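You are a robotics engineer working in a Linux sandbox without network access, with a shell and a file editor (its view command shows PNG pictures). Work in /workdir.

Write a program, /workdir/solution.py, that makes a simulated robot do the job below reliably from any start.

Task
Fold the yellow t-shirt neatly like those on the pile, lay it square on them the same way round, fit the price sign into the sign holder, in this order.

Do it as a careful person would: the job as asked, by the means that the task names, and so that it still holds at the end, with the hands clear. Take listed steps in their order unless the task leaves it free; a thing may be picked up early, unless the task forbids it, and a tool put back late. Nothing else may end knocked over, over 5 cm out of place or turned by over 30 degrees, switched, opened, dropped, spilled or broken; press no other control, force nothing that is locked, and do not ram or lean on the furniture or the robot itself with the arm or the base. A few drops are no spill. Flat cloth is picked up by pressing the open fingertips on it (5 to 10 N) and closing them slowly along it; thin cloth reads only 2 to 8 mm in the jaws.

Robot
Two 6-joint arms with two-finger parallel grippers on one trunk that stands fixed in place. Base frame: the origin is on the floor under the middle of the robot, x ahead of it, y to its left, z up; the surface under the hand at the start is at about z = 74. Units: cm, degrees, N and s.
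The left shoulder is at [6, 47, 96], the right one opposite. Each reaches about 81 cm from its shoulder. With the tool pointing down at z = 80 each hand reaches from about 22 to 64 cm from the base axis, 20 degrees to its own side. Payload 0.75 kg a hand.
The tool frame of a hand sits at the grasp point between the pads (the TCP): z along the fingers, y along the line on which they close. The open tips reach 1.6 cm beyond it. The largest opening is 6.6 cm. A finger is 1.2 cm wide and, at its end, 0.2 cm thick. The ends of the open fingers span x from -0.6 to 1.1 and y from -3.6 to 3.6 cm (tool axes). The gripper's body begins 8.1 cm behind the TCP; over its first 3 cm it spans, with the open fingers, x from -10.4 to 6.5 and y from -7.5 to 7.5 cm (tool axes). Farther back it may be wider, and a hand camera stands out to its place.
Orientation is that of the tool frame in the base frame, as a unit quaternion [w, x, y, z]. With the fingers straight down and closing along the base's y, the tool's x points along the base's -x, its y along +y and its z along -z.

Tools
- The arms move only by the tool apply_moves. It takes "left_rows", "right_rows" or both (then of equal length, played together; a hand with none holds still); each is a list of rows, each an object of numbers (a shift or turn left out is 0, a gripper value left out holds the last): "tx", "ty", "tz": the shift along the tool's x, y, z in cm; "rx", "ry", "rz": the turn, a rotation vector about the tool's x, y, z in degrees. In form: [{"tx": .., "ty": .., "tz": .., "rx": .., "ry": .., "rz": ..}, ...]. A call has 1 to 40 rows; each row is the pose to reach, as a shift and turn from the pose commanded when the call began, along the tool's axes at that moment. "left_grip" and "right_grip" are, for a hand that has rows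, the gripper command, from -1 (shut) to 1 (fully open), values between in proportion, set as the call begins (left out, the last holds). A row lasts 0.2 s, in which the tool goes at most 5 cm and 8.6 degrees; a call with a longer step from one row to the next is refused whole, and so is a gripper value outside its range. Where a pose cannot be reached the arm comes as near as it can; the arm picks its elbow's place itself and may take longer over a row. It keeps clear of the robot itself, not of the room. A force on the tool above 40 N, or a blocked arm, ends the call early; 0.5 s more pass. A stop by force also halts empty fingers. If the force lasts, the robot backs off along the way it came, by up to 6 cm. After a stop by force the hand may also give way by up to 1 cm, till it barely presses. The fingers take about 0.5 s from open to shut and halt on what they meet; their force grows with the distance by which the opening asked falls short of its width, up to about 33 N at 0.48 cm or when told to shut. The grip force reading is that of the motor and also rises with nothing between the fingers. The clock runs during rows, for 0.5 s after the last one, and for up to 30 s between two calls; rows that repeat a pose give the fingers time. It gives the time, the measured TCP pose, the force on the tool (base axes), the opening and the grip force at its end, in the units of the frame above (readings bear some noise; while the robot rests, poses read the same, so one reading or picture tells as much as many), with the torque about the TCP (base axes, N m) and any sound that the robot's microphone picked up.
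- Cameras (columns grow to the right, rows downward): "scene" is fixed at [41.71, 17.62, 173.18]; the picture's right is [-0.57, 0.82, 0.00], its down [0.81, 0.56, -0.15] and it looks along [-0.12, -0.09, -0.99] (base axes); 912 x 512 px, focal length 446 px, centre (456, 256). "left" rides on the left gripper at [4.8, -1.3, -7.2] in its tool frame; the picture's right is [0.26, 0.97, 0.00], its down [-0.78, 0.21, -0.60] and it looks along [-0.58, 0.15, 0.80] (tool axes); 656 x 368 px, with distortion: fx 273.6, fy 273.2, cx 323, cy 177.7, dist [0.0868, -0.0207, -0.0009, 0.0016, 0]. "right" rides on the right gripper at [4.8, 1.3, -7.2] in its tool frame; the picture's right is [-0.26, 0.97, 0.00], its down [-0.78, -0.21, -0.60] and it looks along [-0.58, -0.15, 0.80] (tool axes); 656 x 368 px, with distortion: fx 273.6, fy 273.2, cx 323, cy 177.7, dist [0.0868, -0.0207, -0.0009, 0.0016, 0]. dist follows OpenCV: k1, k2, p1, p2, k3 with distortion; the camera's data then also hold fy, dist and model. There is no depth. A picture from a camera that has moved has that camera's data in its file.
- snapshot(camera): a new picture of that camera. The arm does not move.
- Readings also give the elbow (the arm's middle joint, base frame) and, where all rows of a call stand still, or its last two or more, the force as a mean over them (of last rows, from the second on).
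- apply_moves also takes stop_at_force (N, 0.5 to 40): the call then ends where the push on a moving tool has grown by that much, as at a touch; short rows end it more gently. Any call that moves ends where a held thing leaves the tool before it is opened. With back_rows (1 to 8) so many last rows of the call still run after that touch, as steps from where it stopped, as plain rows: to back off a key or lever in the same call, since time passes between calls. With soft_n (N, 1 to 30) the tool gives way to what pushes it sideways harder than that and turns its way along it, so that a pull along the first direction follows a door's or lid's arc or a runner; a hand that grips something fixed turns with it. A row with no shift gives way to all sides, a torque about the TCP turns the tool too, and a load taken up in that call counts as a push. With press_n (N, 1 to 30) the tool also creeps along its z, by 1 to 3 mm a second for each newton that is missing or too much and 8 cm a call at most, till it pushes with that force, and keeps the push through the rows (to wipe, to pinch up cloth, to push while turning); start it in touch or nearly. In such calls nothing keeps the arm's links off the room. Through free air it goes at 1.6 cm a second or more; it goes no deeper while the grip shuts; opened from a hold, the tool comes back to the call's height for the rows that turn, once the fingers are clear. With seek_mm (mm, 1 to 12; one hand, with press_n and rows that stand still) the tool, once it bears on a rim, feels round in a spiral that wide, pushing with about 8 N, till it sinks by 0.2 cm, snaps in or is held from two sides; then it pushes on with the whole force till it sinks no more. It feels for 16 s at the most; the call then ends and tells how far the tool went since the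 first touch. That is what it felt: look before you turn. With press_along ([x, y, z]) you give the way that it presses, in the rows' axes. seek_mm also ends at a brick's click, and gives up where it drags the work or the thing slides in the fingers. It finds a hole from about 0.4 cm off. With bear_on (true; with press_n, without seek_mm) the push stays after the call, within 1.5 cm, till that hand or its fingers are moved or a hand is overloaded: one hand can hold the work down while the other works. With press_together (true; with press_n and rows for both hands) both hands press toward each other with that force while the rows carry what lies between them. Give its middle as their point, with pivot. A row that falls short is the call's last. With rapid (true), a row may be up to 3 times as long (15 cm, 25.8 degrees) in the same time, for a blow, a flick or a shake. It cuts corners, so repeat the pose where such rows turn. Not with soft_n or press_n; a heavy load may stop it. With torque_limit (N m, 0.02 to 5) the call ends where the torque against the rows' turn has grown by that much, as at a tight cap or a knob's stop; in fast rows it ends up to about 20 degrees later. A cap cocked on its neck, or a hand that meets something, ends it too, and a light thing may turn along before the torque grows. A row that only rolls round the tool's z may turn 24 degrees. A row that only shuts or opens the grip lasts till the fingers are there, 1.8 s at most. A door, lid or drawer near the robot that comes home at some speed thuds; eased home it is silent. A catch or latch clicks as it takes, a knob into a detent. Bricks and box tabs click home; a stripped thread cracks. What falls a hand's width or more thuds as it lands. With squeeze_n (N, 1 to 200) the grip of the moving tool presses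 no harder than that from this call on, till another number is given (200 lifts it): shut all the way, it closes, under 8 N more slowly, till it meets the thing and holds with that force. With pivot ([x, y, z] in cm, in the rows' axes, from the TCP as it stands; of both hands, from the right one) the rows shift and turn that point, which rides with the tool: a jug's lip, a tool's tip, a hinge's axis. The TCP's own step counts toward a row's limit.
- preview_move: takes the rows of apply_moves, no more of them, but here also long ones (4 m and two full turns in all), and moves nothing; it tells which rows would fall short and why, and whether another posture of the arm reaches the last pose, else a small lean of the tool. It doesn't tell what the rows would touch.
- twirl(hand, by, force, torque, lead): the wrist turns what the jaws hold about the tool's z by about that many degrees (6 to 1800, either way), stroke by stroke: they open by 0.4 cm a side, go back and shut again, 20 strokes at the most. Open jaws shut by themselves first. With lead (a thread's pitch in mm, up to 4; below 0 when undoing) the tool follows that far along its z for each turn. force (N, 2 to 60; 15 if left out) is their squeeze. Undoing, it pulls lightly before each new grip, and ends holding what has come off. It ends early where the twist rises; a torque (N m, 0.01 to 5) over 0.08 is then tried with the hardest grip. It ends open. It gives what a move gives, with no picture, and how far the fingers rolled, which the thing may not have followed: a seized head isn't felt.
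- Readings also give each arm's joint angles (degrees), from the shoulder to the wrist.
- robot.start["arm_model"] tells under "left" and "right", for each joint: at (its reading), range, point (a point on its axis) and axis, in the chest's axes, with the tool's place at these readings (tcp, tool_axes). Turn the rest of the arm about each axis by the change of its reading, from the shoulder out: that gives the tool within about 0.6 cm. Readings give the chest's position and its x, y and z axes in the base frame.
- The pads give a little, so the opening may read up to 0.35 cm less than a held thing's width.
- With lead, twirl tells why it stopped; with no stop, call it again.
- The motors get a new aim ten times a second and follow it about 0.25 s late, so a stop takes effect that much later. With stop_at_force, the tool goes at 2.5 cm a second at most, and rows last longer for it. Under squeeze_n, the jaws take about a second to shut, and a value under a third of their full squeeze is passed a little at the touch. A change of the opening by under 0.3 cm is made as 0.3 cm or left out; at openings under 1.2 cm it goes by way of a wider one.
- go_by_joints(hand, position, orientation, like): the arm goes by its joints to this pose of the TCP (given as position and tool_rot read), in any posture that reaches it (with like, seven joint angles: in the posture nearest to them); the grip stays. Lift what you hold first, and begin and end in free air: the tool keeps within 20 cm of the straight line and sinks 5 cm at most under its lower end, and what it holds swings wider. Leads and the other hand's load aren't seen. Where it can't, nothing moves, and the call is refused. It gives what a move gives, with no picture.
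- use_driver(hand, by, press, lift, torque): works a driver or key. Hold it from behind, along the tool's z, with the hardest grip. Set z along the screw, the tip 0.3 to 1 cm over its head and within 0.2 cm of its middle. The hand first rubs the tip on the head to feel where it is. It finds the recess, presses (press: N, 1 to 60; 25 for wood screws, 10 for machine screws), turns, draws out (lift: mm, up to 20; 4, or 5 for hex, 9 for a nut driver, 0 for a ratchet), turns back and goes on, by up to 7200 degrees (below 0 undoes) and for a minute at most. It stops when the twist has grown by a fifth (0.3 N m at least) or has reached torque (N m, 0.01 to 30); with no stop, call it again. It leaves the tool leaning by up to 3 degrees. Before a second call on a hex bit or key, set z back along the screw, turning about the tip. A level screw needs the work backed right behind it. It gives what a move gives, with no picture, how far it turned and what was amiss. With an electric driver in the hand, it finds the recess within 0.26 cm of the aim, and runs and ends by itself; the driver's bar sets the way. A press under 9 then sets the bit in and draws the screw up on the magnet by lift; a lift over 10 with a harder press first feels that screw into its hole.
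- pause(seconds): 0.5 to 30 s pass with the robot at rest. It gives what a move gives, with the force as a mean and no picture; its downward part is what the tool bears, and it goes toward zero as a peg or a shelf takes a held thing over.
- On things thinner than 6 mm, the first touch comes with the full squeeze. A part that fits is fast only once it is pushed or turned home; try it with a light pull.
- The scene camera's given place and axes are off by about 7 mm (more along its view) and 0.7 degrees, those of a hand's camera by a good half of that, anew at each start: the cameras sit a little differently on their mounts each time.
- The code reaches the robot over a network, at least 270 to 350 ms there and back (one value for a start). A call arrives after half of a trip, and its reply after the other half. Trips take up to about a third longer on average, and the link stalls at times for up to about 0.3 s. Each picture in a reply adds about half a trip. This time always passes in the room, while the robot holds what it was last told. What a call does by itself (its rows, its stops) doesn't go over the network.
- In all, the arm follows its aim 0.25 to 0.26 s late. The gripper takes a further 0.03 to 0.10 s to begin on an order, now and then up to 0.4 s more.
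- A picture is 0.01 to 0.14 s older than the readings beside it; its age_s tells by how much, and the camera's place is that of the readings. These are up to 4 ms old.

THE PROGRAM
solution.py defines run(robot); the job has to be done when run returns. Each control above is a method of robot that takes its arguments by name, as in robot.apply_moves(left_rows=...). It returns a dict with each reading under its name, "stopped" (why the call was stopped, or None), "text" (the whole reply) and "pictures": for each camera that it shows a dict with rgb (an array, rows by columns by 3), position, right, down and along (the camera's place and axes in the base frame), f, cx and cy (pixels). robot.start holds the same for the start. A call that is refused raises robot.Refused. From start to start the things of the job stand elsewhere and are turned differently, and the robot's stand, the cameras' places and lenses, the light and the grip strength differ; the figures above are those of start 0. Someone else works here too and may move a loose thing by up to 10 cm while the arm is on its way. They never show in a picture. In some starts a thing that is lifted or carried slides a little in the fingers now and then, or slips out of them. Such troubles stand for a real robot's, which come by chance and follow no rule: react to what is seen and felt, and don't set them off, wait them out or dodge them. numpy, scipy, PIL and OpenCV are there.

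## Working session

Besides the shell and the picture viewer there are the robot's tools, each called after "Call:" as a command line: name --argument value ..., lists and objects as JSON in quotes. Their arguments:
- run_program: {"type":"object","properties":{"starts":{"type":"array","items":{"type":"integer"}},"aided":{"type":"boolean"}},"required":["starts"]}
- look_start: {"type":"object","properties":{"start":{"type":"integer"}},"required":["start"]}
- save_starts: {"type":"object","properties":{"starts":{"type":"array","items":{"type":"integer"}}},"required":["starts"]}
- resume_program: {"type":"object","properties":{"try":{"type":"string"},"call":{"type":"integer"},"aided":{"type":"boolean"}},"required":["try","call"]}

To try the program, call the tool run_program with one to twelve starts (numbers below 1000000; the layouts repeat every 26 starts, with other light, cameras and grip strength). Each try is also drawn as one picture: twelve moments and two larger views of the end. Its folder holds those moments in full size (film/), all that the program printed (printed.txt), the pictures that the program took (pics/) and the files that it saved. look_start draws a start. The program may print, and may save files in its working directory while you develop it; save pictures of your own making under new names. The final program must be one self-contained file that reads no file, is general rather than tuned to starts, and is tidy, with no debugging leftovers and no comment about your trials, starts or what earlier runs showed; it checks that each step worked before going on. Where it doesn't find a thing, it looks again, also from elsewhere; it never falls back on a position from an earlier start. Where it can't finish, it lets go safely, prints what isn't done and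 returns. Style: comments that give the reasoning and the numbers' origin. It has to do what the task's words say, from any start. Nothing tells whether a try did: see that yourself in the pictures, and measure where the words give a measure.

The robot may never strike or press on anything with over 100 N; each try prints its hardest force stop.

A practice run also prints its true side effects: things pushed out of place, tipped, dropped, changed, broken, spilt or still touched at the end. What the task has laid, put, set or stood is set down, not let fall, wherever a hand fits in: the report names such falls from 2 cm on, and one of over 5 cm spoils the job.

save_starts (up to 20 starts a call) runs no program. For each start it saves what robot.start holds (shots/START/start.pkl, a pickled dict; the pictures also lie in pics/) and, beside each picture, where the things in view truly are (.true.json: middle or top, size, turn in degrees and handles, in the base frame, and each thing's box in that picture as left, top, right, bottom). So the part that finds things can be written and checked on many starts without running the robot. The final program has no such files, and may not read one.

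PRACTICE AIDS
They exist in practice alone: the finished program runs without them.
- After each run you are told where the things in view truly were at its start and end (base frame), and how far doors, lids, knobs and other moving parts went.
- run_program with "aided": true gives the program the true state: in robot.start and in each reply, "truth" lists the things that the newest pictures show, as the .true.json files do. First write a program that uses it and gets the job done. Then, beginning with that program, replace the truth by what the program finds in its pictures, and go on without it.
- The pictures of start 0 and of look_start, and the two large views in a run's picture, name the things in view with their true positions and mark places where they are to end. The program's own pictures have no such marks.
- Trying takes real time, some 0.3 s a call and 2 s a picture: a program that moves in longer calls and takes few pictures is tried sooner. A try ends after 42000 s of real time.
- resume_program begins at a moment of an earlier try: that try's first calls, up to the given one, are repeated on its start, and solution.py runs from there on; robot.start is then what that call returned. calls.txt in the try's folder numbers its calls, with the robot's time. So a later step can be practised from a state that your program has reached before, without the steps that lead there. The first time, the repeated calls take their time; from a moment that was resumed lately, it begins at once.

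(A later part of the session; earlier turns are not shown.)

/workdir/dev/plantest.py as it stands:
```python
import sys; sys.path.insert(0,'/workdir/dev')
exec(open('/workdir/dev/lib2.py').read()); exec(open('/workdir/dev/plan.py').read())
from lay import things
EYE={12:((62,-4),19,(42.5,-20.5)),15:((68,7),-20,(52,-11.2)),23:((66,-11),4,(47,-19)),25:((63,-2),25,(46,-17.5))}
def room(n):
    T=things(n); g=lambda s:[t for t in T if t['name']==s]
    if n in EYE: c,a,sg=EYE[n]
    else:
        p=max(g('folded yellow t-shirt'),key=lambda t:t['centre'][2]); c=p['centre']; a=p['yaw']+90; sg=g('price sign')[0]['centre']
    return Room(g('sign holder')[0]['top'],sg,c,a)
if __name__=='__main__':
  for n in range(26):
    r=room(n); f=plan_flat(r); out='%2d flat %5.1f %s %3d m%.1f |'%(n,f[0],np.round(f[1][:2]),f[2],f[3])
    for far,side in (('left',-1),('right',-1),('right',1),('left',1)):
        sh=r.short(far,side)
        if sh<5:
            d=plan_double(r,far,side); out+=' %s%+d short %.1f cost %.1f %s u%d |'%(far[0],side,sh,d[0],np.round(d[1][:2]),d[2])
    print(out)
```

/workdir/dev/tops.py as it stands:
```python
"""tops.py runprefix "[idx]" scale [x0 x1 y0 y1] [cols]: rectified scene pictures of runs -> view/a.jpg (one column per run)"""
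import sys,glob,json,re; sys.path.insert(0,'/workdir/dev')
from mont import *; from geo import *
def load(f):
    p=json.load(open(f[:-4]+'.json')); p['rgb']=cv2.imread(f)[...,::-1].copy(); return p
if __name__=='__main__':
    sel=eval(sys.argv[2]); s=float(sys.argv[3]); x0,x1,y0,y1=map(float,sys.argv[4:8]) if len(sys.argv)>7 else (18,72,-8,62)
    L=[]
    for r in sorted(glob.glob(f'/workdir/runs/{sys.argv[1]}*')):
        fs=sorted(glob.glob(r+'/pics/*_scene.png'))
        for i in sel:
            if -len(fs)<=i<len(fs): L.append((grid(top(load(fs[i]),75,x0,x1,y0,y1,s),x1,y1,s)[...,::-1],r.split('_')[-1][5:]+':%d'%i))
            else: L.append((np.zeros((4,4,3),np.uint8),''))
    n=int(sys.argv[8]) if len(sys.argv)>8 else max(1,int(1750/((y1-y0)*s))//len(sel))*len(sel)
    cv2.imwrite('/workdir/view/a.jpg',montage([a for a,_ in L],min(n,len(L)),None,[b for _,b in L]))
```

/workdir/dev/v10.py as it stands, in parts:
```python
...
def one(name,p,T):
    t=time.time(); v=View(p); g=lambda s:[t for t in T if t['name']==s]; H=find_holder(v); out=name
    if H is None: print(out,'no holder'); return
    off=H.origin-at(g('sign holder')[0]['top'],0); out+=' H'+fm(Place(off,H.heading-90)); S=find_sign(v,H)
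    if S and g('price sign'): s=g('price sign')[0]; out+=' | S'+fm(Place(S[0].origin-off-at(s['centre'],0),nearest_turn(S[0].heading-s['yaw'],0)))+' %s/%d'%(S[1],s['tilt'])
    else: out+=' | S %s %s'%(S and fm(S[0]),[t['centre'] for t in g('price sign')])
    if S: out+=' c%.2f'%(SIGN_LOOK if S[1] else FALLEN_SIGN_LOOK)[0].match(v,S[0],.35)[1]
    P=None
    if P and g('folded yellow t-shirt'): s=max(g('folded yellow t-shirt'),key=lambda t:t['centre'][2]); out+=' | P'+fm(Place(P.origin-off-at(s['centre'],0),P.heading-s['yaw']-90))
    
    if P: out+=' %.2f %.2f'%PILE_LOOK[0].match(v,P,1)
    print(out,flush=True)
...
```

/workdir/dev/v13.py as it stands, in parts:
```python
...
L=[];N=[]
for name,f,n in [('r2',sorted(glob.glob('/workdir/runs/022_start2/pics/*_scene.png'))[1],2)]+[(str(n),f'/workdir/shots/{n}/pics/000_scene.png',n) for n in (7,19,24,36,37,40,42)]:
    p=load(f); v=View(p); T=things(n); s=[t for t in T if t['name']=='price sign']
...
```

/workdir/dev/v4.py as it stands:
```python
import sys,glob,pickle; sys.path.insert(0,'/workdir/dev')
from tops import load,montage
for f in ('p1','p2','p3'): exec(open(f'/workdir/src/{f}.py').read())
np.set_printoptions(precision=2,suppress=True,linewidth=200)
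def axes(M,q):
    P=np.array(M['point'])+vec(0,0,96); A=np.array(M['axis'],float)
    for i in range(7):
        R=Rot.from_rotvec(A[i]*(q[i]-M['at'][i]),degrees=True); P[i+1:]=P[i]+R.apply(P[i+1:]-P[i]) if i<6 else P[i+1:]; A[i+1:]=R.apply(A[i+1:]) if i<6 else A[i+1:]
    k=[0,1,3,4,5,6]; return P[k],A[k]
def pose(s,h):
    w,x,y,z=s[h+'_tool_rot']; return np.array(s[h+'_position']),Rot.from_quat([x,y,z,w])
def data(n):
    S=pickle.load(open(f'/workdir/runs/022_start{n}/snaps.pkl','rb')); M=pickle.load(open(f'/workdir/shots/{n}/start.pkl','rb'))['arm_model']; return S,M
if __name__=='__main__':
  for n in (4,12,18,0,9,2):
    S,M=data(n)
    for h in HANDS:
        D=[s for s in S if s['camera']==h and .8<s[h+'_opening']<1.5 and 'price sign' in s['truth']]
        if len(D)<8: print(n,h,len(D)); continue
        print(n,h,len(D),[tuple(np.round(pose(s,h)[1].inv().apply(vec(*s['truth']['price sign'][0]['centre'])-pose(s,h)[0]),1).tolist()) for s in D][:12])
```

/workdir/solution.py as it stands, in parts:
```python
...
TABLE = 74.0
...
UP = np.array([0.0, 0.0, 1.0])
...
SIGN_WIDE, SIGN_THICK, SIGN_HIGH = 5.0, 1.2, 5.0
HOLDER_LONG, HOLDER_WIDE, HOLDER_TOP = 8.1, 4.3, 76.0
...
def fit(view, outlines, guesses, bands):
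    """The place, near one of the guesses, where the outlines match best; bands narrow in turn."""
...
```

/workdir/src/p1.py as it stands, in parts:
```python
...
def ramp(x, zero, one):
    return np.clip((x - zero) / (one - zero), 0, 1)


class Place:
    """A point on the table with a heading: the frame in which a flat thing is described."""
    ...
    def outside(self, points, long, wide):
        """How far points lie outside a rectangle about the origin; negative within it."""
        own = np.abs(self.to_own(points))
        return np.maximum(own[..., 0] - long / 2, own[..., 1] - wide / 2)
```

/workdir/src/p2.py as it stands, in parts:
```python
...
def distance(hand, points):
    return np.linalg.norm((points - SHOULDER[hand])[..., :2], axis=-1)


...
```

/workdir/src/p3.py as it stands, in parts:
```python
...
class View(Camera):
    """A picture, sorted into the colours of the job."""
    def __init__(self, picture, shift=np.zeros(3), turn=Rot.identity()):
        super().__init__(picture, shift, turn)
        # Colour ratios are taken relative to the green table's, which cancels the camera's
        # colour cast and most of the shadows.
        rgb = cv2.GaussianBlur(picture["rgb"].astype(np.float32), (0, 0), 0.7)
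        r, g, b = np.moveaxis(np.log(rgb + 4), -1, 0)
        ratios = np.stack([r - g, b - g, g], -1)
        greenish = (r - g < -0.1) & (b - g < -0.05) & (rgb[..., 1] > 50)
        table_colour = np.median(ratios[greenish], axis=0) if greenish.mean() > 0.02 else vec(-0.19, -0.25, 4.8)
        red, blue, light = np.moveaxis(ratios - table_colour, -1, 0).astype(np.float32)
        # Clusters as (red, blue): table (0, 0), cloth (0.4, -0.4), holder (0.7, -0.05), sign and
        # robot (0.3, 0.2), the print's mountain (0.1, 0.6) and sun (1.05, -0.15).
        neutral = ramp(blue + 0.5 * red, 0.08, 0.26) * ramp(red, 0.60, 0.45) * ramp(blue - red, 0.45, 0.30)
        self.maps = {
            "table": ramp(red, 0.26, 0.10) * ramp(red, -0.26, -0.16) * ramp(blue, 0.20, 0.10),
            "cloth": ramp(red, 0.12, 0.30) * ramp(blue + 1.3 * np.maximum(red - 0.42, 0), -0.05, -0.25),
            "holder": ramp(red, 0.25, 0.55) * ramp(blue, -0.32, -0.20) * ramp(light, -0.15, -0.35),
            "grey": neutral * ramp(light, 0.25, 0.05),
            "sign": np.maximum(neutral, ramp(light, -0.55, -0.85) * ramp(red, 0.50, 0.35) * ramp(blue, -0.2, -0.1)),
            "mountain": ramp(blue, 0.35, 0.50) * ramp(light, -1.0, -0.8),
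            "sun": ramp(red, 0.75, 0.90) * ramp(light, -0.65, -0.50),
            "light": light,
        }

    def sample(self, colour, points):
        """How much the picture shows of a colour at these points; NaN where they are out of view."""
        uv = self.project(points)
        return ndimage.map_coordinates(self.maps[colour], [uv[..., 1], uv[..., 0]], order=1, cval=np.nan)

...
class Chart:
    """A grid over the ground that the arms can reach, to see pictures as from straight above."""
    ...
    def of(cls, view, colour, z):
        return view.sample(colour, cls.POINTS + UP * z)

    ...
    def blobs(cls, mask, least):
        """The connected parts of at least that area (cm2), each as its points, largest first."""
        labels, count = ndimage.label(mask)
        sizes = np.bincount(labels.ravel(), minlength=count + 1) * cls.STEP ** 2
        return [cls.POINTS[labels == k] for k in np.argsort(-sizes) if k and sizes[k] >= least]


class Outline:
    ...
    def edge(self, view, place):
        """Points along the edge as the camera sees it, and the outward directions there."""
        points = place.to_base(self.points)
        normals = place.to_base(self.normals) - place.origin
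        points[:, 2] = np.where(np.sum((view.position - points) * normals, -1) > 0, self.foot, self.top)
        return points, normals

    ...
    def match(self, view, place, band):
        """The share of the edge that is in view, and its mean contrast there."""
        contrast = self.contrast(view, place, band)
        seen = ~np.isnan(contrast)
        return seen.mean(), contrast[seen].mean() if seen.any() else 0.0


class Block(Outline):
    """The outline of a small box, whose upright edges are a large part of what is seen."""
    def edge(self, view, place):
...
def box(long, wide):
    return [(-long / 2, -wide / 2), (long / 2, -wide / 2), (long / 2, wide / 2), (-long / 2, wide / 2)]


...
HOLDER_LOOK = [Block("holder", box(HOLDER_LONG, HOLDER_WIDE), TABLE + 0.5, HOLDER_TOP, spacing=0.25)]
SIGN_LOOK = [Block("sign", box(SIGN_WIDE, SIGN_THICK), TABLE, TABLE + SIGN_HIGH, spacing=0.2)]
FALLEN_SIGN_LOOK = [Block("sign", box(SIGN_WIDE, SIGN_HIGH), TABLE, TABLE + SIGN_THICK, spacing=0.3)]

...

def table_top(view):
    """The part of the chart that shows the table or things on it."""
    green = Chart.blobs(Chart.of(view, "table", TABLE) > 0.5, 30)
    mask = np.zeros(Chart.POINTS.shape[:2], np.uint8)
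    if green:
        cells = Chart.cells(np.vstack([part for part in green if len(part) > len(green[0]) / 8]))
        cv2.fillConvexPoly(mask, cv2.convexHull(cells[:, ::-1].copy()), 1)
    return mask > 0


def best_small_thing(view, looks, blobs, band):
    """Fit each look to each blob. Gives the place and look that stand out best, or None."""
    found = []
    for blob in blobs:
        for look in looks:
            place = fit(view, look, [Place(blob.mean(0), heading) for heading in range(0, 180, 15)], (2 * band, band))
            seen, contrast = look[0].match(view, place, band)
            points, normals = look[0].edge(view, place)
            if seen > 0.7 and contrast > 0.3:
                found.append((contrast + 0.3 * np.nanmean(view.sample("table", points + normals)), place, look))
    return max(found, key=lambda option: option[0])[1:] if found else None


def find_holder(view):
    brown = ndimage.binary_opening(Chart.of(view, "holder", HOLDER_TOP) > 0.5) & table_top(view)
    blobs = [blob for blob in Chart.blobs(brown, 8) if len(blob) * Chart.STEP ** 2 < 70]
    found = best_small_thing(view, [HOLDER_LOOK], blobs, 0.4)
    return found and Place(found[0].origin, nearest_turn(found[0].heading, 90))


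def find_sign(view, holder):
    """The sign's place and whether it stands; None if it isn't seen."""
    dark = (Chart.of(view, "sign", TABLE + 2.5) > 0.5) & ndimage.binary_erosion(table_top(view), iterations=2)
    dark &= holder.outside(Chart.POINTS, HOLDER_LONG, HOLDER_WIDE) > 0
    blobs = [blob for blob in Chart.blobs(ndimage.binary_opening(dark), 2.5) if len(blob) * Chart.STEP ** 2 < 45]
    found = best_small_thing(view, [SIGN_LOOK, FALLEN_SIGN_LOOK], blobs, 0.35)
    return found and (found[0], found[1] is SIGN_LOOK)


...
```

View /workdir/view/a.jpg

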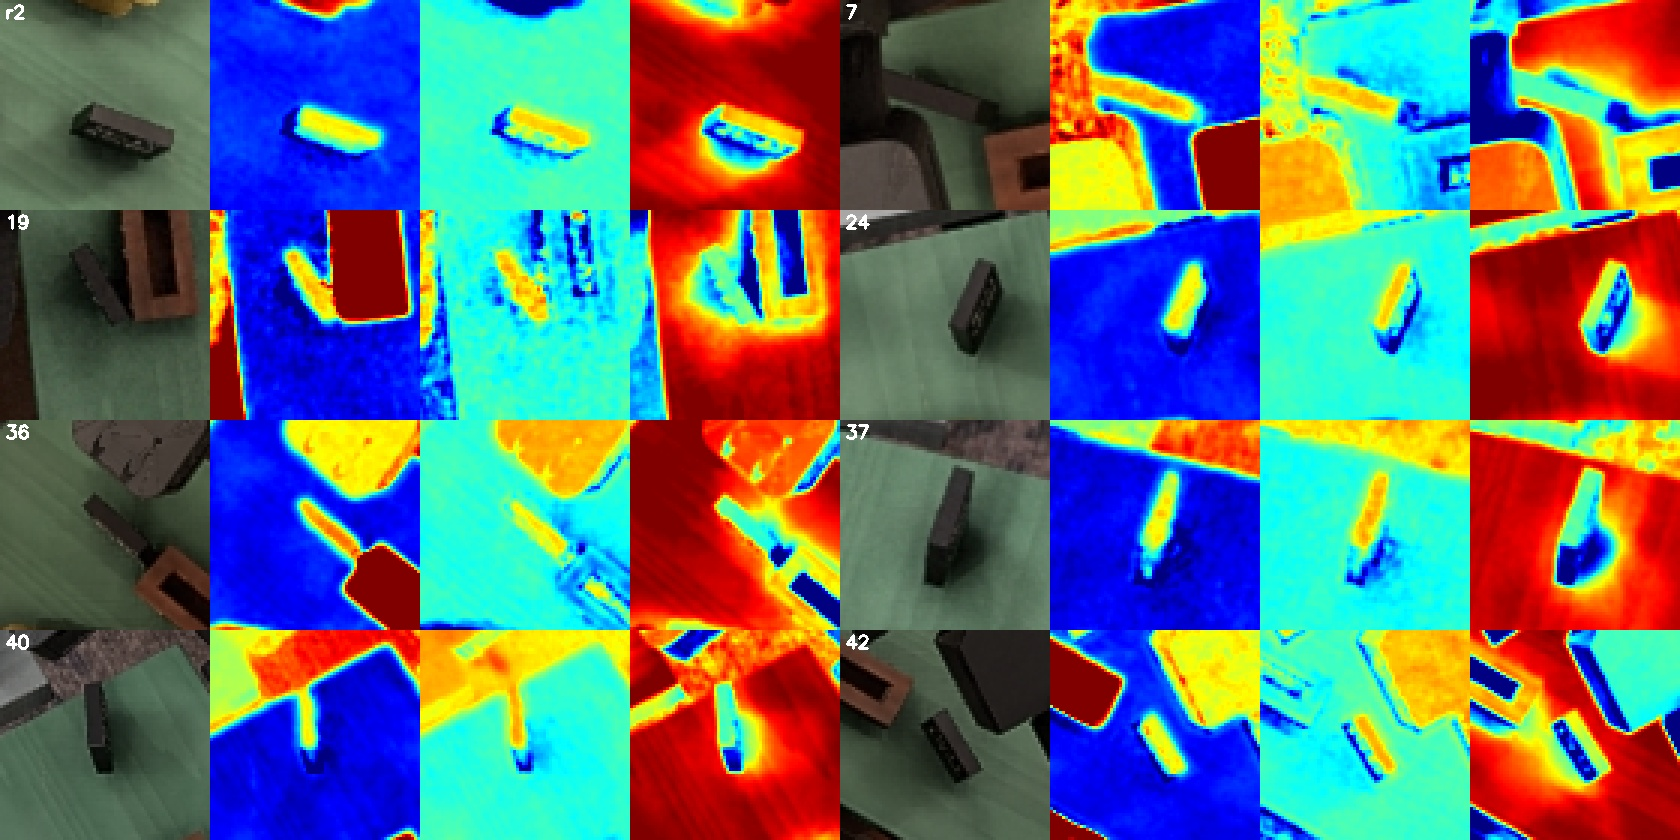

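```bash
cd /workdir; python3 - <<'E'
s=open('src/p3.py').read()
s=s.replace('''            "sign": np.maximum(neutral, ramp(light, -0.55, -0.85) * ramp(red, 0.50, 0.35) * ramp(blue, -0.2, -0.1)),\n''','')
s=s.replace('''SIGN_LOOK = [Block("sign", box(SIGN_WIDE, SIGN_THICK), TABLE, TABLE + SIGN_HIGH, spacing=0.2)]
FALLEN_SIGN_LOOK = [Block("sign", box(SIGN_WIDE, SIGN_HIGH), TABLE, TABLE + SIGN_THICK, spacing=0.3)]''','''# The lower half of the standing sign mirrors the table's green.
SIGN_LOOK = [Block("grey", box(SIGN_WIDE, SIGN_THICK), TABLE + SIGN_HIGH / 2, TABLE + SIGN_HIGH, spacing=0.2)]
FALLEN_SIGN_LOOK = [Block("grey", box(SIGN_WIDE, SIGN_HIGH), TABLE + SIGN_THICK / 2, TABLE + SIGN_THICK, spacing=0.3)]''')
s=s.replace('Chart.of(view, "sign", TABLE + 2.5)','Chart.of(view, "grey", TABLE + 4)')
s=s.replace('''            if seen > 0.7 and contrast > 0.3:
                found.append((contrast + 0.3 * np.nanmean(view.sample("table", points + normals)), place, look))''','''            on_table = np.nanmean(view.sample("table", points + normals)) if seen else 0
            if seen > 0.7 and contrast > 0.35 and on_table > 0.3:
                found.append((contrast + 0.3 * on_table, place, look))''')
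open('src/p3.py','w').write(s)
E
cd dev; timeout 500 python3 v10.py
```

```text
r 4 H -0.4   0.3    0 | S  0.2   0.1    1 True/0 c0.61
r 4 H -0.5   0.3    0 | S -0.0   0.1    0 False/90 c0.60
r12 H  0.5  -1.2   -1 | S  0.2   0.6   -0 True/0 c0.55
r12 H  0.5  -1.3   -1 | S  0.2   0.3    1 True/0 c0.53
r18 H -1.2  -0.6   -0 | S  0.3   0.2    0 True/0 c0.61
r18 H -1.2  -0.6   -0 | S  0.1  -0.2    0 False/90 c0.68
r 0 H -0.5   1.3   -1 | S  0.4  -0.4   -0 True/0 c0.48
r 0 H -0.5   1.3   -1 | S None [[30.6, 13.4, 74.6]]
r 9 H  0.1  -0.7   -2 | S  0.0   0.2   -2 True/0 c0.64
r 9 H  0.1  -0.7   -2 | S  0.1  -0.2    0 False/90 c0.69
r 2 H -0.7  -1.1   -2 | S -0.3   0.1    2 True/0 c0.44
r 2 H -0.7  -1.1   -2 | S None [[60.7, -20.8, 80.7]]
 0 H -0.5   1.3   -1 | S -0.1   0.5   -2 True/0 c0.46
 1 no holder
 2 H -0.7  -1.1   -2 | S -0.3   0.1    2 True/0 c0.44
 3 H  0.0   0.5    0 | S  0.3  -0.2    0 True/0 c0.56
 4 H -0.4   0.3    2 | S  0.2   0.1    1 True/0 c0.62
 5 H -2.0   1.5    0 | S  0.2   0.1   -2 True/0 c0.54
 6 H  1.4   1.4   -0 | S  0.1   0.4    0 True/0 c0.55
 7 H -0.6  -0.5   -1 | S 36.6  71.6   28 False/0 c0.45
 8 H -0.5   1.2   -0 | S  0.2  -0.1    0 True/0 c0.62
 9 H  0.1  -0.7   -1 | S 36.4  77.9  -84 True/0 c0.55
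10 H -1.3   0.8   -0 | S  0.1   0.3   -2 True/0 c0.63
11 H -0.1  -0.5   -1 | S  0.1   0.9   -2 True/0 c0.42
12 H  0.5  -1.2   -1 | S  0.2   0.6   -1 True/0 c0.55
13 H -0.4   0.3   -0 | S  0.2   0.3   -0 True/0 c0.58
14 H -0.1  -1.1    0 | S  0.1  -0.3   -1 True/0 c0.64
15 H  0.7  -0.0    0 | S  0.4  -0.1    1 True/0 c0.53
16 H -0.3   0.4   -1 | S None [[32.4, -7.5, 76.5]]
17 H -1.3   0.3   -0 | S  0.1   0.5    1 True/0 c0.56
18 H -1.2  -0.6   -0 | S  0.3   0.2   -0 True/0 c0.60
19 H -0.4   2.0   -2 | S  0.3  -0.0    2 True/0 c0.58
20 H  1.4  -0.8   -1 | S  0.1  -0.2    3 True/0 c0.43
21 H -0.1  -0.0   -0 | S  0.0   0.7   -2 True/0 c0.49
22 H  0.8  -0.3    1 | S  0.2   0.1   -1 True/0 c0.55
23 H  0.9  -0.7    1 | S  0.3  -0.6    4 True/0 c0.54
24 H -1.9  -0.2   -1 | S None [[44.4, -10.8, 76.5]]
25 H -0.2   0.7    0 | S  0.1   0.4    1 True/0 c0.60
26 H -1.9   0.9    0 | S -0.1   0.3    0 True/0 c0.51
27 H  0.2  -0.7   -0 | S  0.3   0.6   -3 True/0 c0.45
28 H  1.4  -0.5   -0 | S  0.1   0.3   -0 True/0 c0.53
29 H -0.5   0.6   -0 | S  0.1   0.2   -2 True/0 c0.61
30 H  1.6  -0.4    1 | S  0.0   0.6    3 True/0 c0.53
31 H -0.2   0.4   -0 | S  0.1   0.2   -0 True/0 c0.62
32 H  0.1  -0.7    0 | S  0.0   0.2   -1 True/0 c0.66
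33 H -0.9  -0.6   -1 | S  0.4   0.3   -2 True/0 c0.49
34 H -0.2   0.0   -1 | S  0.1   0.4   -2 True/0 c0.46
35 no holder
36 H -0.4   0.8   -0 | S  0.2   0.3   -0 True/0 c0.54
37 H  0.2   0.2   -0 | S -0.2   0.1    5 True/0 c0.44
38 H -0.0  -2.3   -2 | S  0.1   0.1   -3 True/0 c0.53
39 H  1.2   0.2   -0 | S  0.1  -0.9    8 True/0 c0.36
40 H  0.2  -1.3   -1 | S 17.2  58.5  -65 True/0 c0.36
41 H -0.5  -0.5   -0 | S -0.6   0.2   -0 True/0 c0.42
42 H -0.4  -0.6   -0 | S None [[32.4, -7.5, 76.5]]
43 H  0.3   0.2   -1 | S -0.1   0.2    2 True/0 c0.60
44 H -0.3  -2.4   -0 | S  0.3   0.6   -1 True/0 c0.51
45 H 17.4  77.8   52 | S-17.6 -77.3    0 True/0 c0.67
```

```bash
cd /workdir/dev; cat > v14.py <<'E'
from v4 import *; from lay import things
def dbg(name,p):
    view=View(p); holder=find_holder(view); print(name,holder and holder.origin)
    if not holder: return
    dark = (Chart.of(view, "grey", TABLE + 4) > 0.5) & ndimage.binary_erosion(table_top(view), iterations=2)
    dark &= holder.outside(Chart.POINTS, HOLDER_LONG, HOLDER_WIDE) > 0
    for blob in Chart.blobs(ndimage.binary_opening(dark), 2):
        a=len(blob)/16
        if a>45: print('   big',blob.mean(0)[:2],a); continue
        out='   %s a%.1f l%.2f'%(blob.mean(0)[:2],a,np.nanmedian(view.sample('light',blob+UP*78)))
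        for look in (SIGN_LOOK,FALLEN_SIGN_LOOK):
            place = fit(view, look, [Place(blob.mean(0), heading) for heading in range(0, 180, 15)], (.7,.35))
            pts,n=look[0].edge(view,place)
            out+=' | %.2f %.2f t%.2f'%(look[0].match(view,place,.35)[1],look[0].match(view,place,.7)[1],np.nanmean(view.sample('table',pts+n)))
        print(out)
fs=sorted(glob.glob(f'/workdir/runs/022_start0/pics/*_scene.png')); dbg('r0',load(fs[-1]))
for n in (24,39,40,7,9,45,2,20,11,12): dbg(n,load(f'/workdir/shots/{n}/pics/000_scene.png'))
E
python3 v14.py
```

```text
r0 [33.01  2.31  0.  ]
   [30.79 15.05] a16.6 l-1.01 | 0.24 0.35 t0.51 | 0.34 0.55 t1.00
   [44.24  8.05] a4.5 l-0.19 | 0.35 0.46 t0.05 | 0.23 0.33 t0.10
24 [31.56  0.82  0.  ]
   big [42.37 39.25] 260.25
   big [ 55.24 -16.37] 170.625
   [ 73.74 -11.87] a12.3 l0.05 | 0.29 0.34 t0.22 | 0.34 0.37 t0.35
   [23.12 20.37] a6.1 l-1.63 | 0.31 0.40 t0.51 | 0.19 0.22 t0.38
   [29.1  37.88] a5.6 l-1.93 | 0.22 0.36 t0.86 | 0.13 0.11 t0.59
   [23.25  7.17] a5.4 l-1.46 | 0.33 0.38 t0.43 | 0.24 0.28 t0.30
   [87.44 19.71] a5.1 l-0.03 | 0.23 0.34 t0.67 | 0.14 0.18 t0.74
   [ 42.48 -11.23] a4.9 l-0.92 | 0.29 0.44 t1.00 | 0.22 0.29 t0.98
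   [87.19 15.87] a4.1 l-0.18 | 0.22 0.32 t0.67 | 0.14 0.18 t0.74
   [93.57  6.73] a3.9 l-2.93 | 0.34 0.51 t0.22 | 0.26 0.32 t0.22
   [47.94  9.16] a3.5 l-0.13 | 0.33 0.31 t0.02 | 0.25 0.32 t0.07
39 [39.69 -3.76  0.  ]
   big [46.04 23.57] 171.125
   big [ 71.21 -21.53] 84.9375
   big [ 38.24 -16.76] 50.5
   [ 46.78 -14.45] a5.0 l-0.99 | 0.36 0.54 t0.99 | 0.26 0.31 t0.99
   [56.33  9.73] a2.4 l-0.16 | 0.34 0.31 t0.01 | 0.21 0.17 t0.02
40 [38.69 -5.29  0.  ]
   big [ 61.24 -22.88] 124.0
   big [44.13 35.78] 86.875
   [56.71 38.99] a13.6 l-0.65 | 0.36 0.43 t0.30 | 0.33 0.43 t0.34
   [35.83 38.08] a4.8 l-2.17 | 0.31 0.35 t0.94 | 0.23 0.26 t0.77
   [93.63 11.27] a3.1 l-0.20 | 0.24 0.34 t0.66 | 0.14 0.16 t0.70
   [54.77  1.62] a2.2 l-0.13 | 0.32 0.28 t0.04 | 0.23 0.25 t0.06
7 [ 37.93 -14.52   0.  ]
   big [37.59 28.58] 246.75
   big [ 36.49 -24.23] 83.0
   [70.23 50.8 ] a10.8 l-0.29 | 0.43 0.40 t0.75 | 0.45 0.44 t0.91
   [69.61 56.  ] a2.5 l-1.22 | 0.41 0.50 t0.99 | 0.11 0.17 t0.72
9 [38.57 -4.67  0.  ]
   big [33.19 -8.77] 78.9375
   [31.7  39.99] a13.7 l-0.27 | 0.39 0.46 t0.43 | 0.29 0.36 t0.31
   [70.47 59.88] a9.4 l-0.23 | 0.55 0.43 t0.60 | 0.37 0.34 t0.86
45 [55.88 63.76  0.  ]
   big [35.5  -9.03] 82.5
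   big [34.03 30.06] 76.75
   [70.15 51.42] a10.6 l-0.30 | 0.32 0.31 t0.58 | 0.24 0.33 t0.91
   [ 34.47 -15.13] a8.2 l-1.09 | 0.67 0.82 t0.77 | 0.30 0.34 t0.51
   [29.86  5.48] a5.1 l-1.66 | 0.38 0.43 t0.56 | 0.26 0.30 t0.32
2 [ 32.77 -20.14   0.  ]
   big [40.19 38.84] 768.4375
   big [ 54.96 -27.81] 439.5
   [73.18 52.48] a29.3 l0.05 | 0.20 0.26 t0.37 | 0.17 0.20 t0.59
   [64.55 43.05] a20.5 l-0.55 | 0.25 0.34 t0.55 | 0.24 0.38 t0.83
   [65.17 60.07] a18.0 l-2.78 | 0.29 0.41 t0.68 | 0.27 0.41 t0.87
   [65.23 51.49] a17.1 l-2.79 | 0.30 0.45 t0.84 | 0.26 0.37 t1.00
   [ 75.88 -32.4 ] a13.2 l0.03 | 0.34 0.41 t0.25 | 0.32 0.37 t0.34
   [88.75 -5.5 ] a9.6 l-0.05 | 0.21 0.29 t0.57 | 0.19 0.27 t0.75
   [29.43 23.65] a6.2 l-1.82 | 0.30 0.39 t0.87 | 0.18 0.22 t0.88
   [ 36.87 -31.83] a6.1 l-0.66 | 0.44 0.61 t1.00 | 0.27 0.33 t1.00
   [ 42.16 -22.55] a4.1 l-1.87 | 0.32 0.39 t0.61 | 0.16 0.19 t0.64
   [ 72.97 -31.12] a3.1 l-0.77 | 0.22 0.20 t0.21 | 0.16 0.16 t0.35
   [87.82 -1.91] a2.1 l-0.09 | 0.22 0.28 t0.35 | 0.03 0.04 t0.82
20 [34.94 -9.82  0.  ]
   big [33.4   0.48] 238.0
   big [ 54.48 -26.74] 192.1875
   [ 42.23 -18.44] a4.5 l-1.02 | 0.43 0.57 t1.00 | 0.25 0.30 t0.99
   [91.25  9.51] a2.5 l-0.00 | 0.09 0.12 t0.62 | 0.05 0.07 t0.78
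   [92.01  5.14] a2.2 l-0.06 | 0.18 0.23 t0.59 | 0.10 0.13 t0.71
11 [38.36 -4.53  0.  ]
   big [ 63.72 -22.24] 116.8125
   big [44.55 26.97] 57.875
   [33.07 17.87] a12.2 l-1.02 | 0.37 0.46 t0.53 | 0.25 0.32 t0.39
   [ 37.94 -17.05] a4.9 l-0.95 | 0.42 0.56 t1.00 | 0.23 0.28 t0.91
   [ 31.32 -14.96] a3.6 l-1.31 | 0.26 0.34 t0.33 | 0.04 0.05 t0.57
   [93.57 14.48] a3.6 l-0.12 | 0.26 0.38 t0.66 | 0.16 0.19 t0.71
   [ 81.84 -16.87] a3.2 l0.07 | 0.17 0.23 t0.39 | 0.23 0.25 t0.36
   [51.58 -1.02] a2.8 l-0.12 | 0.30 0.28 t0.04 | 0.23 0.25 t0.07
   [93.76 11.25] a2.3 l-0.09 | 0.26 0.38 t0.66 | 0.16 0.19 t0.71
12 [ 33.99 -10.24   0.  ]
   big [ 58.87 -27.86] 128.3125
   [25.64  2.69] a19.8 l-2.21 | 0.30 0.35 t0.41 | 0.22 0.25 t0.26
   [25.38 15.31] a16.2 l-2.05 | 0.25 0.29 t0.39 | 0.06 0.05 t0.55
   [ 42.67 -20.09] a7.6 l-1.17 | 0.55 0.64 t1.00 | 0.27 0.34 t0.99
   [56.15 -2.42] a2.9 l-0.09 | 0.32 0.28 t0.03 | 0.23 0.28 t0.07
```

```bash
cd /workdir; python3 - <<'E'
s=open('src/p3.py').read()
s=s.replace('''            "mountain":''','''            "sign": ramp(red, 0.06, 0.24) * ramp(red, 0.60, 0.45) * ramp(blue, -0.15, -0.02) * ramp(light, -0.1, -0.4),
            "mountain":''',1)
s=s.replace('Block("grey"','Block("sign"').replace('Chart.of(view, "grey", TABLE + 4)','Chart.of(view, "sign", TABLE + 4)')
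s=s.replace('''            seen, contrast = look[0].match(view, place, band)
            points, normals = look[0].edge(view, place)''','''            seen, contrast = look[0].match(view, place, 2 * band)
            points, normals = look[0].edge(view, place)''')
s=s.replace("if seen > 0.7 and contrast > 0.35 and on_table > 0.3:","if seen > 0.7 and contrast > 0.48 and on_table > 0.4:")
s=s.replace('''    blobs = [blob for blob in Chart.blobs(brown, 8) if''','''    brown &= distance("right", Chart.POINTS) < 85
    blobs = [blob for blob in Chart.blobs(brown, 8) if''')
s=s.replace('''    dark &= holder.outside(Chart.POINTS, HOLDER_LONG, HOLDER_WIDE) > 0
''','''    dark &= (holder.outside(Chart.POINTS, HOLDER_LONG, HOLDER_WIDE) > 0) & (distance("right", Chart.POINTS) < 85)
''')
open('src/p3.py','w').write(s)
E
cd dev; sed -i 's/match(v,S\[0\],.35)/match(v,S[0],.7)/' v10.py; timeout 500 python3 v10.py
```

```text
r 4 H -0.4   0.3    0 | S  0.2   0.1    1 True/0 c0.84
r 4 H -0.5   0.3    0 | S -0.1   0.1  -89 False/90 c0.80
r12 H  0.5  -1.2   -1 | S  0.3   0.5   -1 True/0 c0.67
r12 H  0.5  -1.3   -1 | S  0.1   0.4    1 True/0 c0.74
r18 H -1.2  -0.6   -0 | S  0.3   0.2   -1 True/0 c0.78
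r18 H -1.2  -0.6   -0 | S  0.1  -0.2   90 False/90 c0.80
r 0 H -0.5   1.3   -1 | S  0.0   0.3   -1 True/0 c0.70
r 0 H -0.5   1.3   -1 | S  0.1   0.2  -90 False/90 c0.71
r 9 H  0.1  -0.7   -2 | S  0.0   0.2   -1 True/0 c0.75
r 9 H  0.1  -0.7   -2 | S  0.1  -0.2   -0 False/90 c0.83
r 2 H -0.7  -1.1   -2 | S -0.2   0.0    2 True/0 c0.68
r 2 H -0.7  -1.1   -2 | S None [[60.7, -20.8, 80.7]]
 0 H -0.5   1.3   -1 | S  0.0   0.3   -1 True/0 c0.70
 1 no holder
 2 H -0.7  -1.1   -2 | S -0.3   0.0    2 True/0 c0.68
 3 H  0.0   0.5    0 | S  0.2   0.1   -0 True/0 c0.64
 4 H -0.4   0.3    2 | S  0.2   0.1    1 True/0 c0.84
 5 H -2.0   1.5    0 | S  0.1   0.0   -1 True/0 c0.78
 6 H  1.4   1.4   -0 | S  0.3  -0.1   -0 True/0 c0.70
 7 H -0.6  -0.5   -1 | S None [[34.3, -19.8, 76.5]]
 8 H -0.5   1.2   -0 | S  0.1  -0.0   -0 True/0 c0.81
 9 H  0.1  -0.7   -1 | S None [[34.7, -17.1, 76.5]]
10 H -1.3   0.8   -0 | S  0.1   0.3   -0 True/0 c0.67
11 H -0.1  -0.5   -1 | S  0.0   0.7   -1 True/0 c0.60
12 H  0.5  -1.2   -1 | S  0.3   0.5   -1 True/0 c0.67
13 H -0.4   0.3   -0 | S  0.1   0.2   -1 True/0 c0.77
14 H -0.1  -1.1    0 | S  0.1  -0.3   -1 True/0 c0.72
15 H  0.7  -0.0    0 | S  0.3   0.1    1 True/0 c0.75
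16 H -0.3   0.4   -1 | S None [[32.4, -7.5, 76.5]]
17 H -1.3   0.3   -0 | S  0.1   0.4   -0 True/0 c0.76
18 H -1.2  -0.6   -0 | S  0.4   0.1   -0 True/0 c0.78
19 H -0.4   2.0   -2 | S  0.2  -0.0    1 True/0 c0.76
20 H  1.4  -0.8   -1 | S  0.1  -1.5    3 True/0 c0.63
21 H -0.1  -0.0   -0 | S  0.1   0.7   -2 True/0 c0.64
22 H  0.8  -0.3    1 | S  0.1  -0.1    0 True/0 c0.66
23 H  0.9  -0.7    1 | S  0.3  -0.6    3 True/0 c0.67
24 H -1.9  -0.2   -1 | S  0.1   0.3    3 True/0 c0.59
25 H -0.2   0.7    0 | S  0.2   0.1   -0 True/0 c0.69
26 H -1.9   0.9    0 | S -0.1   0.2    1 True/0 c0.69
27 H  0.2  -0.7   -0 | S  0.3   0.5   -2 True/0 c0.64
28 H  1.4  -0.5   -0 | S  0.3   0.2   -3 True/0 c0.68
29 H -0.5   0.6   -0 | S  0.1   0.1    0 True/0 c0.82
30 H  1.6  -0.4    1 | S  0.1   0.5    3 True/0 c0.70
31 H -0.2   0.4   -0 | S -0.0   0.1   -1 True/0 c0.77
32 H  0.1  -0.7    0 | S  0.1   0.2   -1 True/0 c0.86
33 H -0.9  -0.6   -1 | S  0.3   0.3   -3 True/0 c0.72
34 H -0.2   0.0   -1 | S  0.2   0.4   -4 True/0 c0.63
35 no holder
36 H -0.4   0.8   -0 | S  0.1   0.3   -0 True/0 c0.83
37 H  0.2   0.2   -0 | S -0.2   0.2    5 True/0 c0.62
38 H -0.0  -2.3   -2 | S  0.1   0.1   -3 True/0 c0.64
39 H  1.2   0.2   -0 | S  0.1   0.3    5 True/0 c0.61
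40 H  0.2  -1.3   -1 | S None [[39.0, -18.4, 76.5]]
41 H -0.5  -0.5   -0 | S -0.6   0.2    0 True/0 c0.64
42 H -0.4  -0.6   -0 | S  0.1   0.4   -0 True/0 c0.66
43 H  0.3   0.2   -1 | S -0.1   0.2    2 True/0 c0.78
44 H -0.3  -2.4   -0 | S  0.7  -0.3    1 True/0 c0.64
45 H -0.4   0.6   -3 | S  0.3   0.0    0 True/0 c0.77
```

```bash
cd /workdir; python3 - <<'E'
s=open('src/p3.py').read()
s=s.replace('''def table_top(view):
    """The part of the chart that shows the table or things on it."""
    green = Chart.blobs(Chart.of(view, "table", TABLE) > 0.5, 30)''','''def table_top(view, z=TABLE):
    """The part of the chart at height z that has the table behind it."""
    green = Chart.blobs(Chart.of(view, "table", z) > 0.5, 30)''')
s=s.replace('& ndimage.binary_erosion(table_top(view), iterations=2)','& ndimage.binary_erosion(table_top(view, TABLE + 4), iterations=2)')
s=s.replace('> 0.5) & table_top(view)\n','> 0.5) & table_top(view, HOLDER_TOP)\n')
open('src/p3.py','w').write(s)
E
cd dev; (timeout 500 python3 v10.py | grep -E "None|no holder|^40|^20" ) & timeout 560 python3 shift3.py; wait
```

```text
F -0.3 U-55  0 H[33.5  1. ] P[50.  4.]   4 F -0.3 U-55 | l-1 (  0,  0) D -4.2 u  5 a 49 F -0.3 U-55 | r-1 (  0,  0) D -0.9 u  5 a 35
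F -3.7 U-50  1 H[38.5 -4. ] P[57. -2.]  14 F -2.3 U-60 | l-1 ( -4,  5) D -3.9 u 10 a 56 F -3.7 U-50 | r-1 (  0,  0) D -2.2 u-55 a 18
F -6.0 U  0  2 H[ 33.5 -19. ] P[ 56. -20.]   2 F -1.3 U-75 | l-1 ( -9, 16) D -1.1 u-35 a 53 F -6.0 U  0 | r-1 ( -5,  9) D -4.2 u  0 a 26
F -6.0 U  0  3 H[ 38.5 -14. ] P[ 55. -16.]  18 F -2.2 U-70 | l-1 ( -5, 16) D -0.5 u-40 a 63 F -3.2 U-50 | r-1 ( -2, 11) D -2.0 u-60 a 13
F -1.0 U-15  4 H[38.5  6. ] P[66. 12.]   4 F  0.1 U-55 | l-1 ( -7, -1) D  0.4 u-10 a 40 F  0.1 U-55 | r-1 (-12,-11) D  1.2 u-45 a 31
F -2.5 U-60  5 H[38.5  1. ] P[58.  4.]   1 F -2.1 U-60 | l-1 ( -2,  1) D -3.1 u  5 a 42 | none                          
F -3.3 U-60  6 H[38.5 -4. ] P[58.  2.]   0 F -1.8 U-60 | l-1 ( -3,  2) D -3.6 u  5 a 43 F -2.3 U-55 | r-1 ( -3, -2) D -0.4 u-45 a 34
F -6.0 U  0  7 H[ 38.5 -14. ] P[ 60. -13.] -18 F -1.6 U-70 | l-1 (-10, 11) D -1.4 u 15 a 33 F -6.0 U  0 | r-1 ( -2,  1) D -4.5 u-20 a 41
F -6.0 U  0  8 H[ 33.5 -14. ] P[ 50. -16.]  16 F -4.0 U-60 | l-1 ( -3, 13) D -3.0 u 20 a 64 F -5.8 U  0 | r-1 ( -1,  8) D -3.4 u-30 a 15
F -6.0 U  0  9 H[38.5 -4. ] P[60. -8.]   8 F -2.2 U-60 | l-1 ( -7, 10) D -4.0 u 10 a 52 F -4.5 U-40 | r-1 ( -2,  3) D -2.8 u-50 a 21
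F -3.3 U-35 10 H[38.5 -4. ] P[56. -2.]  22 F -3.3 U-60 | l-1 ( -2,  5) D -3.5 u 10 a 63 F -3.3 U-35 | r-1 (  0,  0) D -2.1 u-55 a 11
F -3.7 U-50 11 H[38.5 -4. ] P[58. -4.]   2 F -1.0 U-55 | l-1 ( -5,  6) D -4.0 u  0 a 47 F -3.7 U-50 | r-1 (  0,  0) D -2.6 u-55 a 28
F -6.0 U  0 12 H[33.5 -9. ] P[62. -4.]  19 F -4.2 U-55 | l-1 ( -9,  6) D -4.0 u 20 a 61 F -6.0 U  0 | r-1 ( -4,  2) D -3.9 u  5 a 13
F -3.7 U-50 13 H[38.5 -4. ] P[59.  3.] -26 F -3.5 U-55 | l-1 ( -2,  0) D -1.9 u-20 a 19 F -3.7 U-50 | r-1 ( -3, -5) D -1.7 u-70 a 59
F -3.7 U-50 14 H[38.5 -4. ] P[59. -3.]  -9 F -2.2 U-55 | l-1 ( -4,  6) D -3.4 u  5 a 35 F -3.6 U-50 | r-1 ( -1, -1) D -1.6 u-65 a 39
F -3.9 U -5 15 H[38.5  1. ] P[68.  7.] -20 F -2.6 U-55 | l-1 (-10, -2) D -1.9 u-15 a 23 | none                          
F -4.8 U  0 16 H[33.5  1. ] P[56. -3.]  -1 F -0.3 U-55 | l-1 ( -4,  4) D -4.2 u  0 a 45 F -4.8 U  0 | r-1 (  0,  0) D -2.8 u-50 a 32
F -2.2 U  0 17 H[43.5 -4. ] P[66. -4.]  -5 F  1.9 U-60 | l-1 ( -7, 12) D -1.5 u -5 a 34 | none                          
F -1.5 U-50 18 H[43.5  1. ] P[66.  7.] -19 | none                           | none                          
F -6.0 U  0 19 H[ 38.5 -14. ] P[ 57. -16.]   7 F  0.6 U-75 | l-1 ( -5, 18) D -1.5 u  5 a 51 F -3.8 U-40 | r-1 ( -4,  8) D -2.5 u-55 a 22
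F -6.0 U  0 20 H[33.5 -9. ] P[65. -2.]  17 F -3.8 U-65 | l-1 ( -9,  8) D -3.0 u 25 a 56 F -6.0 U  0 | r-1 ( -7,  0) D -4.0 u  5 a 15
F -3.5 U-55 21 H[38.5 -4. ] P[57. -2.] -12 F -2.1 U-55 | l-1 ( -2,  5) D -3.3 u  5 a 33 F -3.4 U-55 | r-1 ( -1,  0) D -1.0 u-20 a 44
F -4.2 U-45 22 H[38.5 -4. ] P[61. -5.]  -7 F -2.3 U-60 | l-1 ( -6,  9) D -3.5 u  5 a 37 F -3.8 U-45 | r-1 ( -1,  0) D -2.7 u-60 a 35
F -4.7 U  0 23 H[43.5 -9. ] P[ 66. -11.]   4 F  2.5 U-60 | l-1 ( -9, 18) D -1.5 u  5 a 43 F -2.2 U-40 | r-1 ( -7,  7) D -0.1 u-60 a 25
F -3.6 U-65 24 H[33.5  1. ] P[56.  6.]   2 F -3.6 U-65 | l-1 (  0,  0) D -4.1 u  5 a 43 F -3.3 U-65 | r-1 ( -4, -3) D -0.6 u-35 a 36
F -2.4 U-40 25 H[43.5 -4. ] P[63. -2.]  25 F  1.4 U-60 | l-1 ( -6,  9) D  1.9 u-10 a 61 | none                          
r 2 H -0.7  -1.1   -2 | S None [[60.7, -20.8, 80.7]]
 1 no holder
 7 H -0.6  -0.5   -1 | S None [[34.3, -19.8, 76.5]]
 9 H  0.1  -0.7   -1 | S None [[34.7, -17.1, 76.5]]
16 H -0.3   0.4   -1 | S None [[32.4, -7.5, 76.5]]
20 H  1.4  -0.8   -1 | S  0.1  -1.5    3 True/0 c0.63
35 no holder
40 H  0.2  -1.3   -1 | S -0.4  -0.6    5 True/0 c0.55
```

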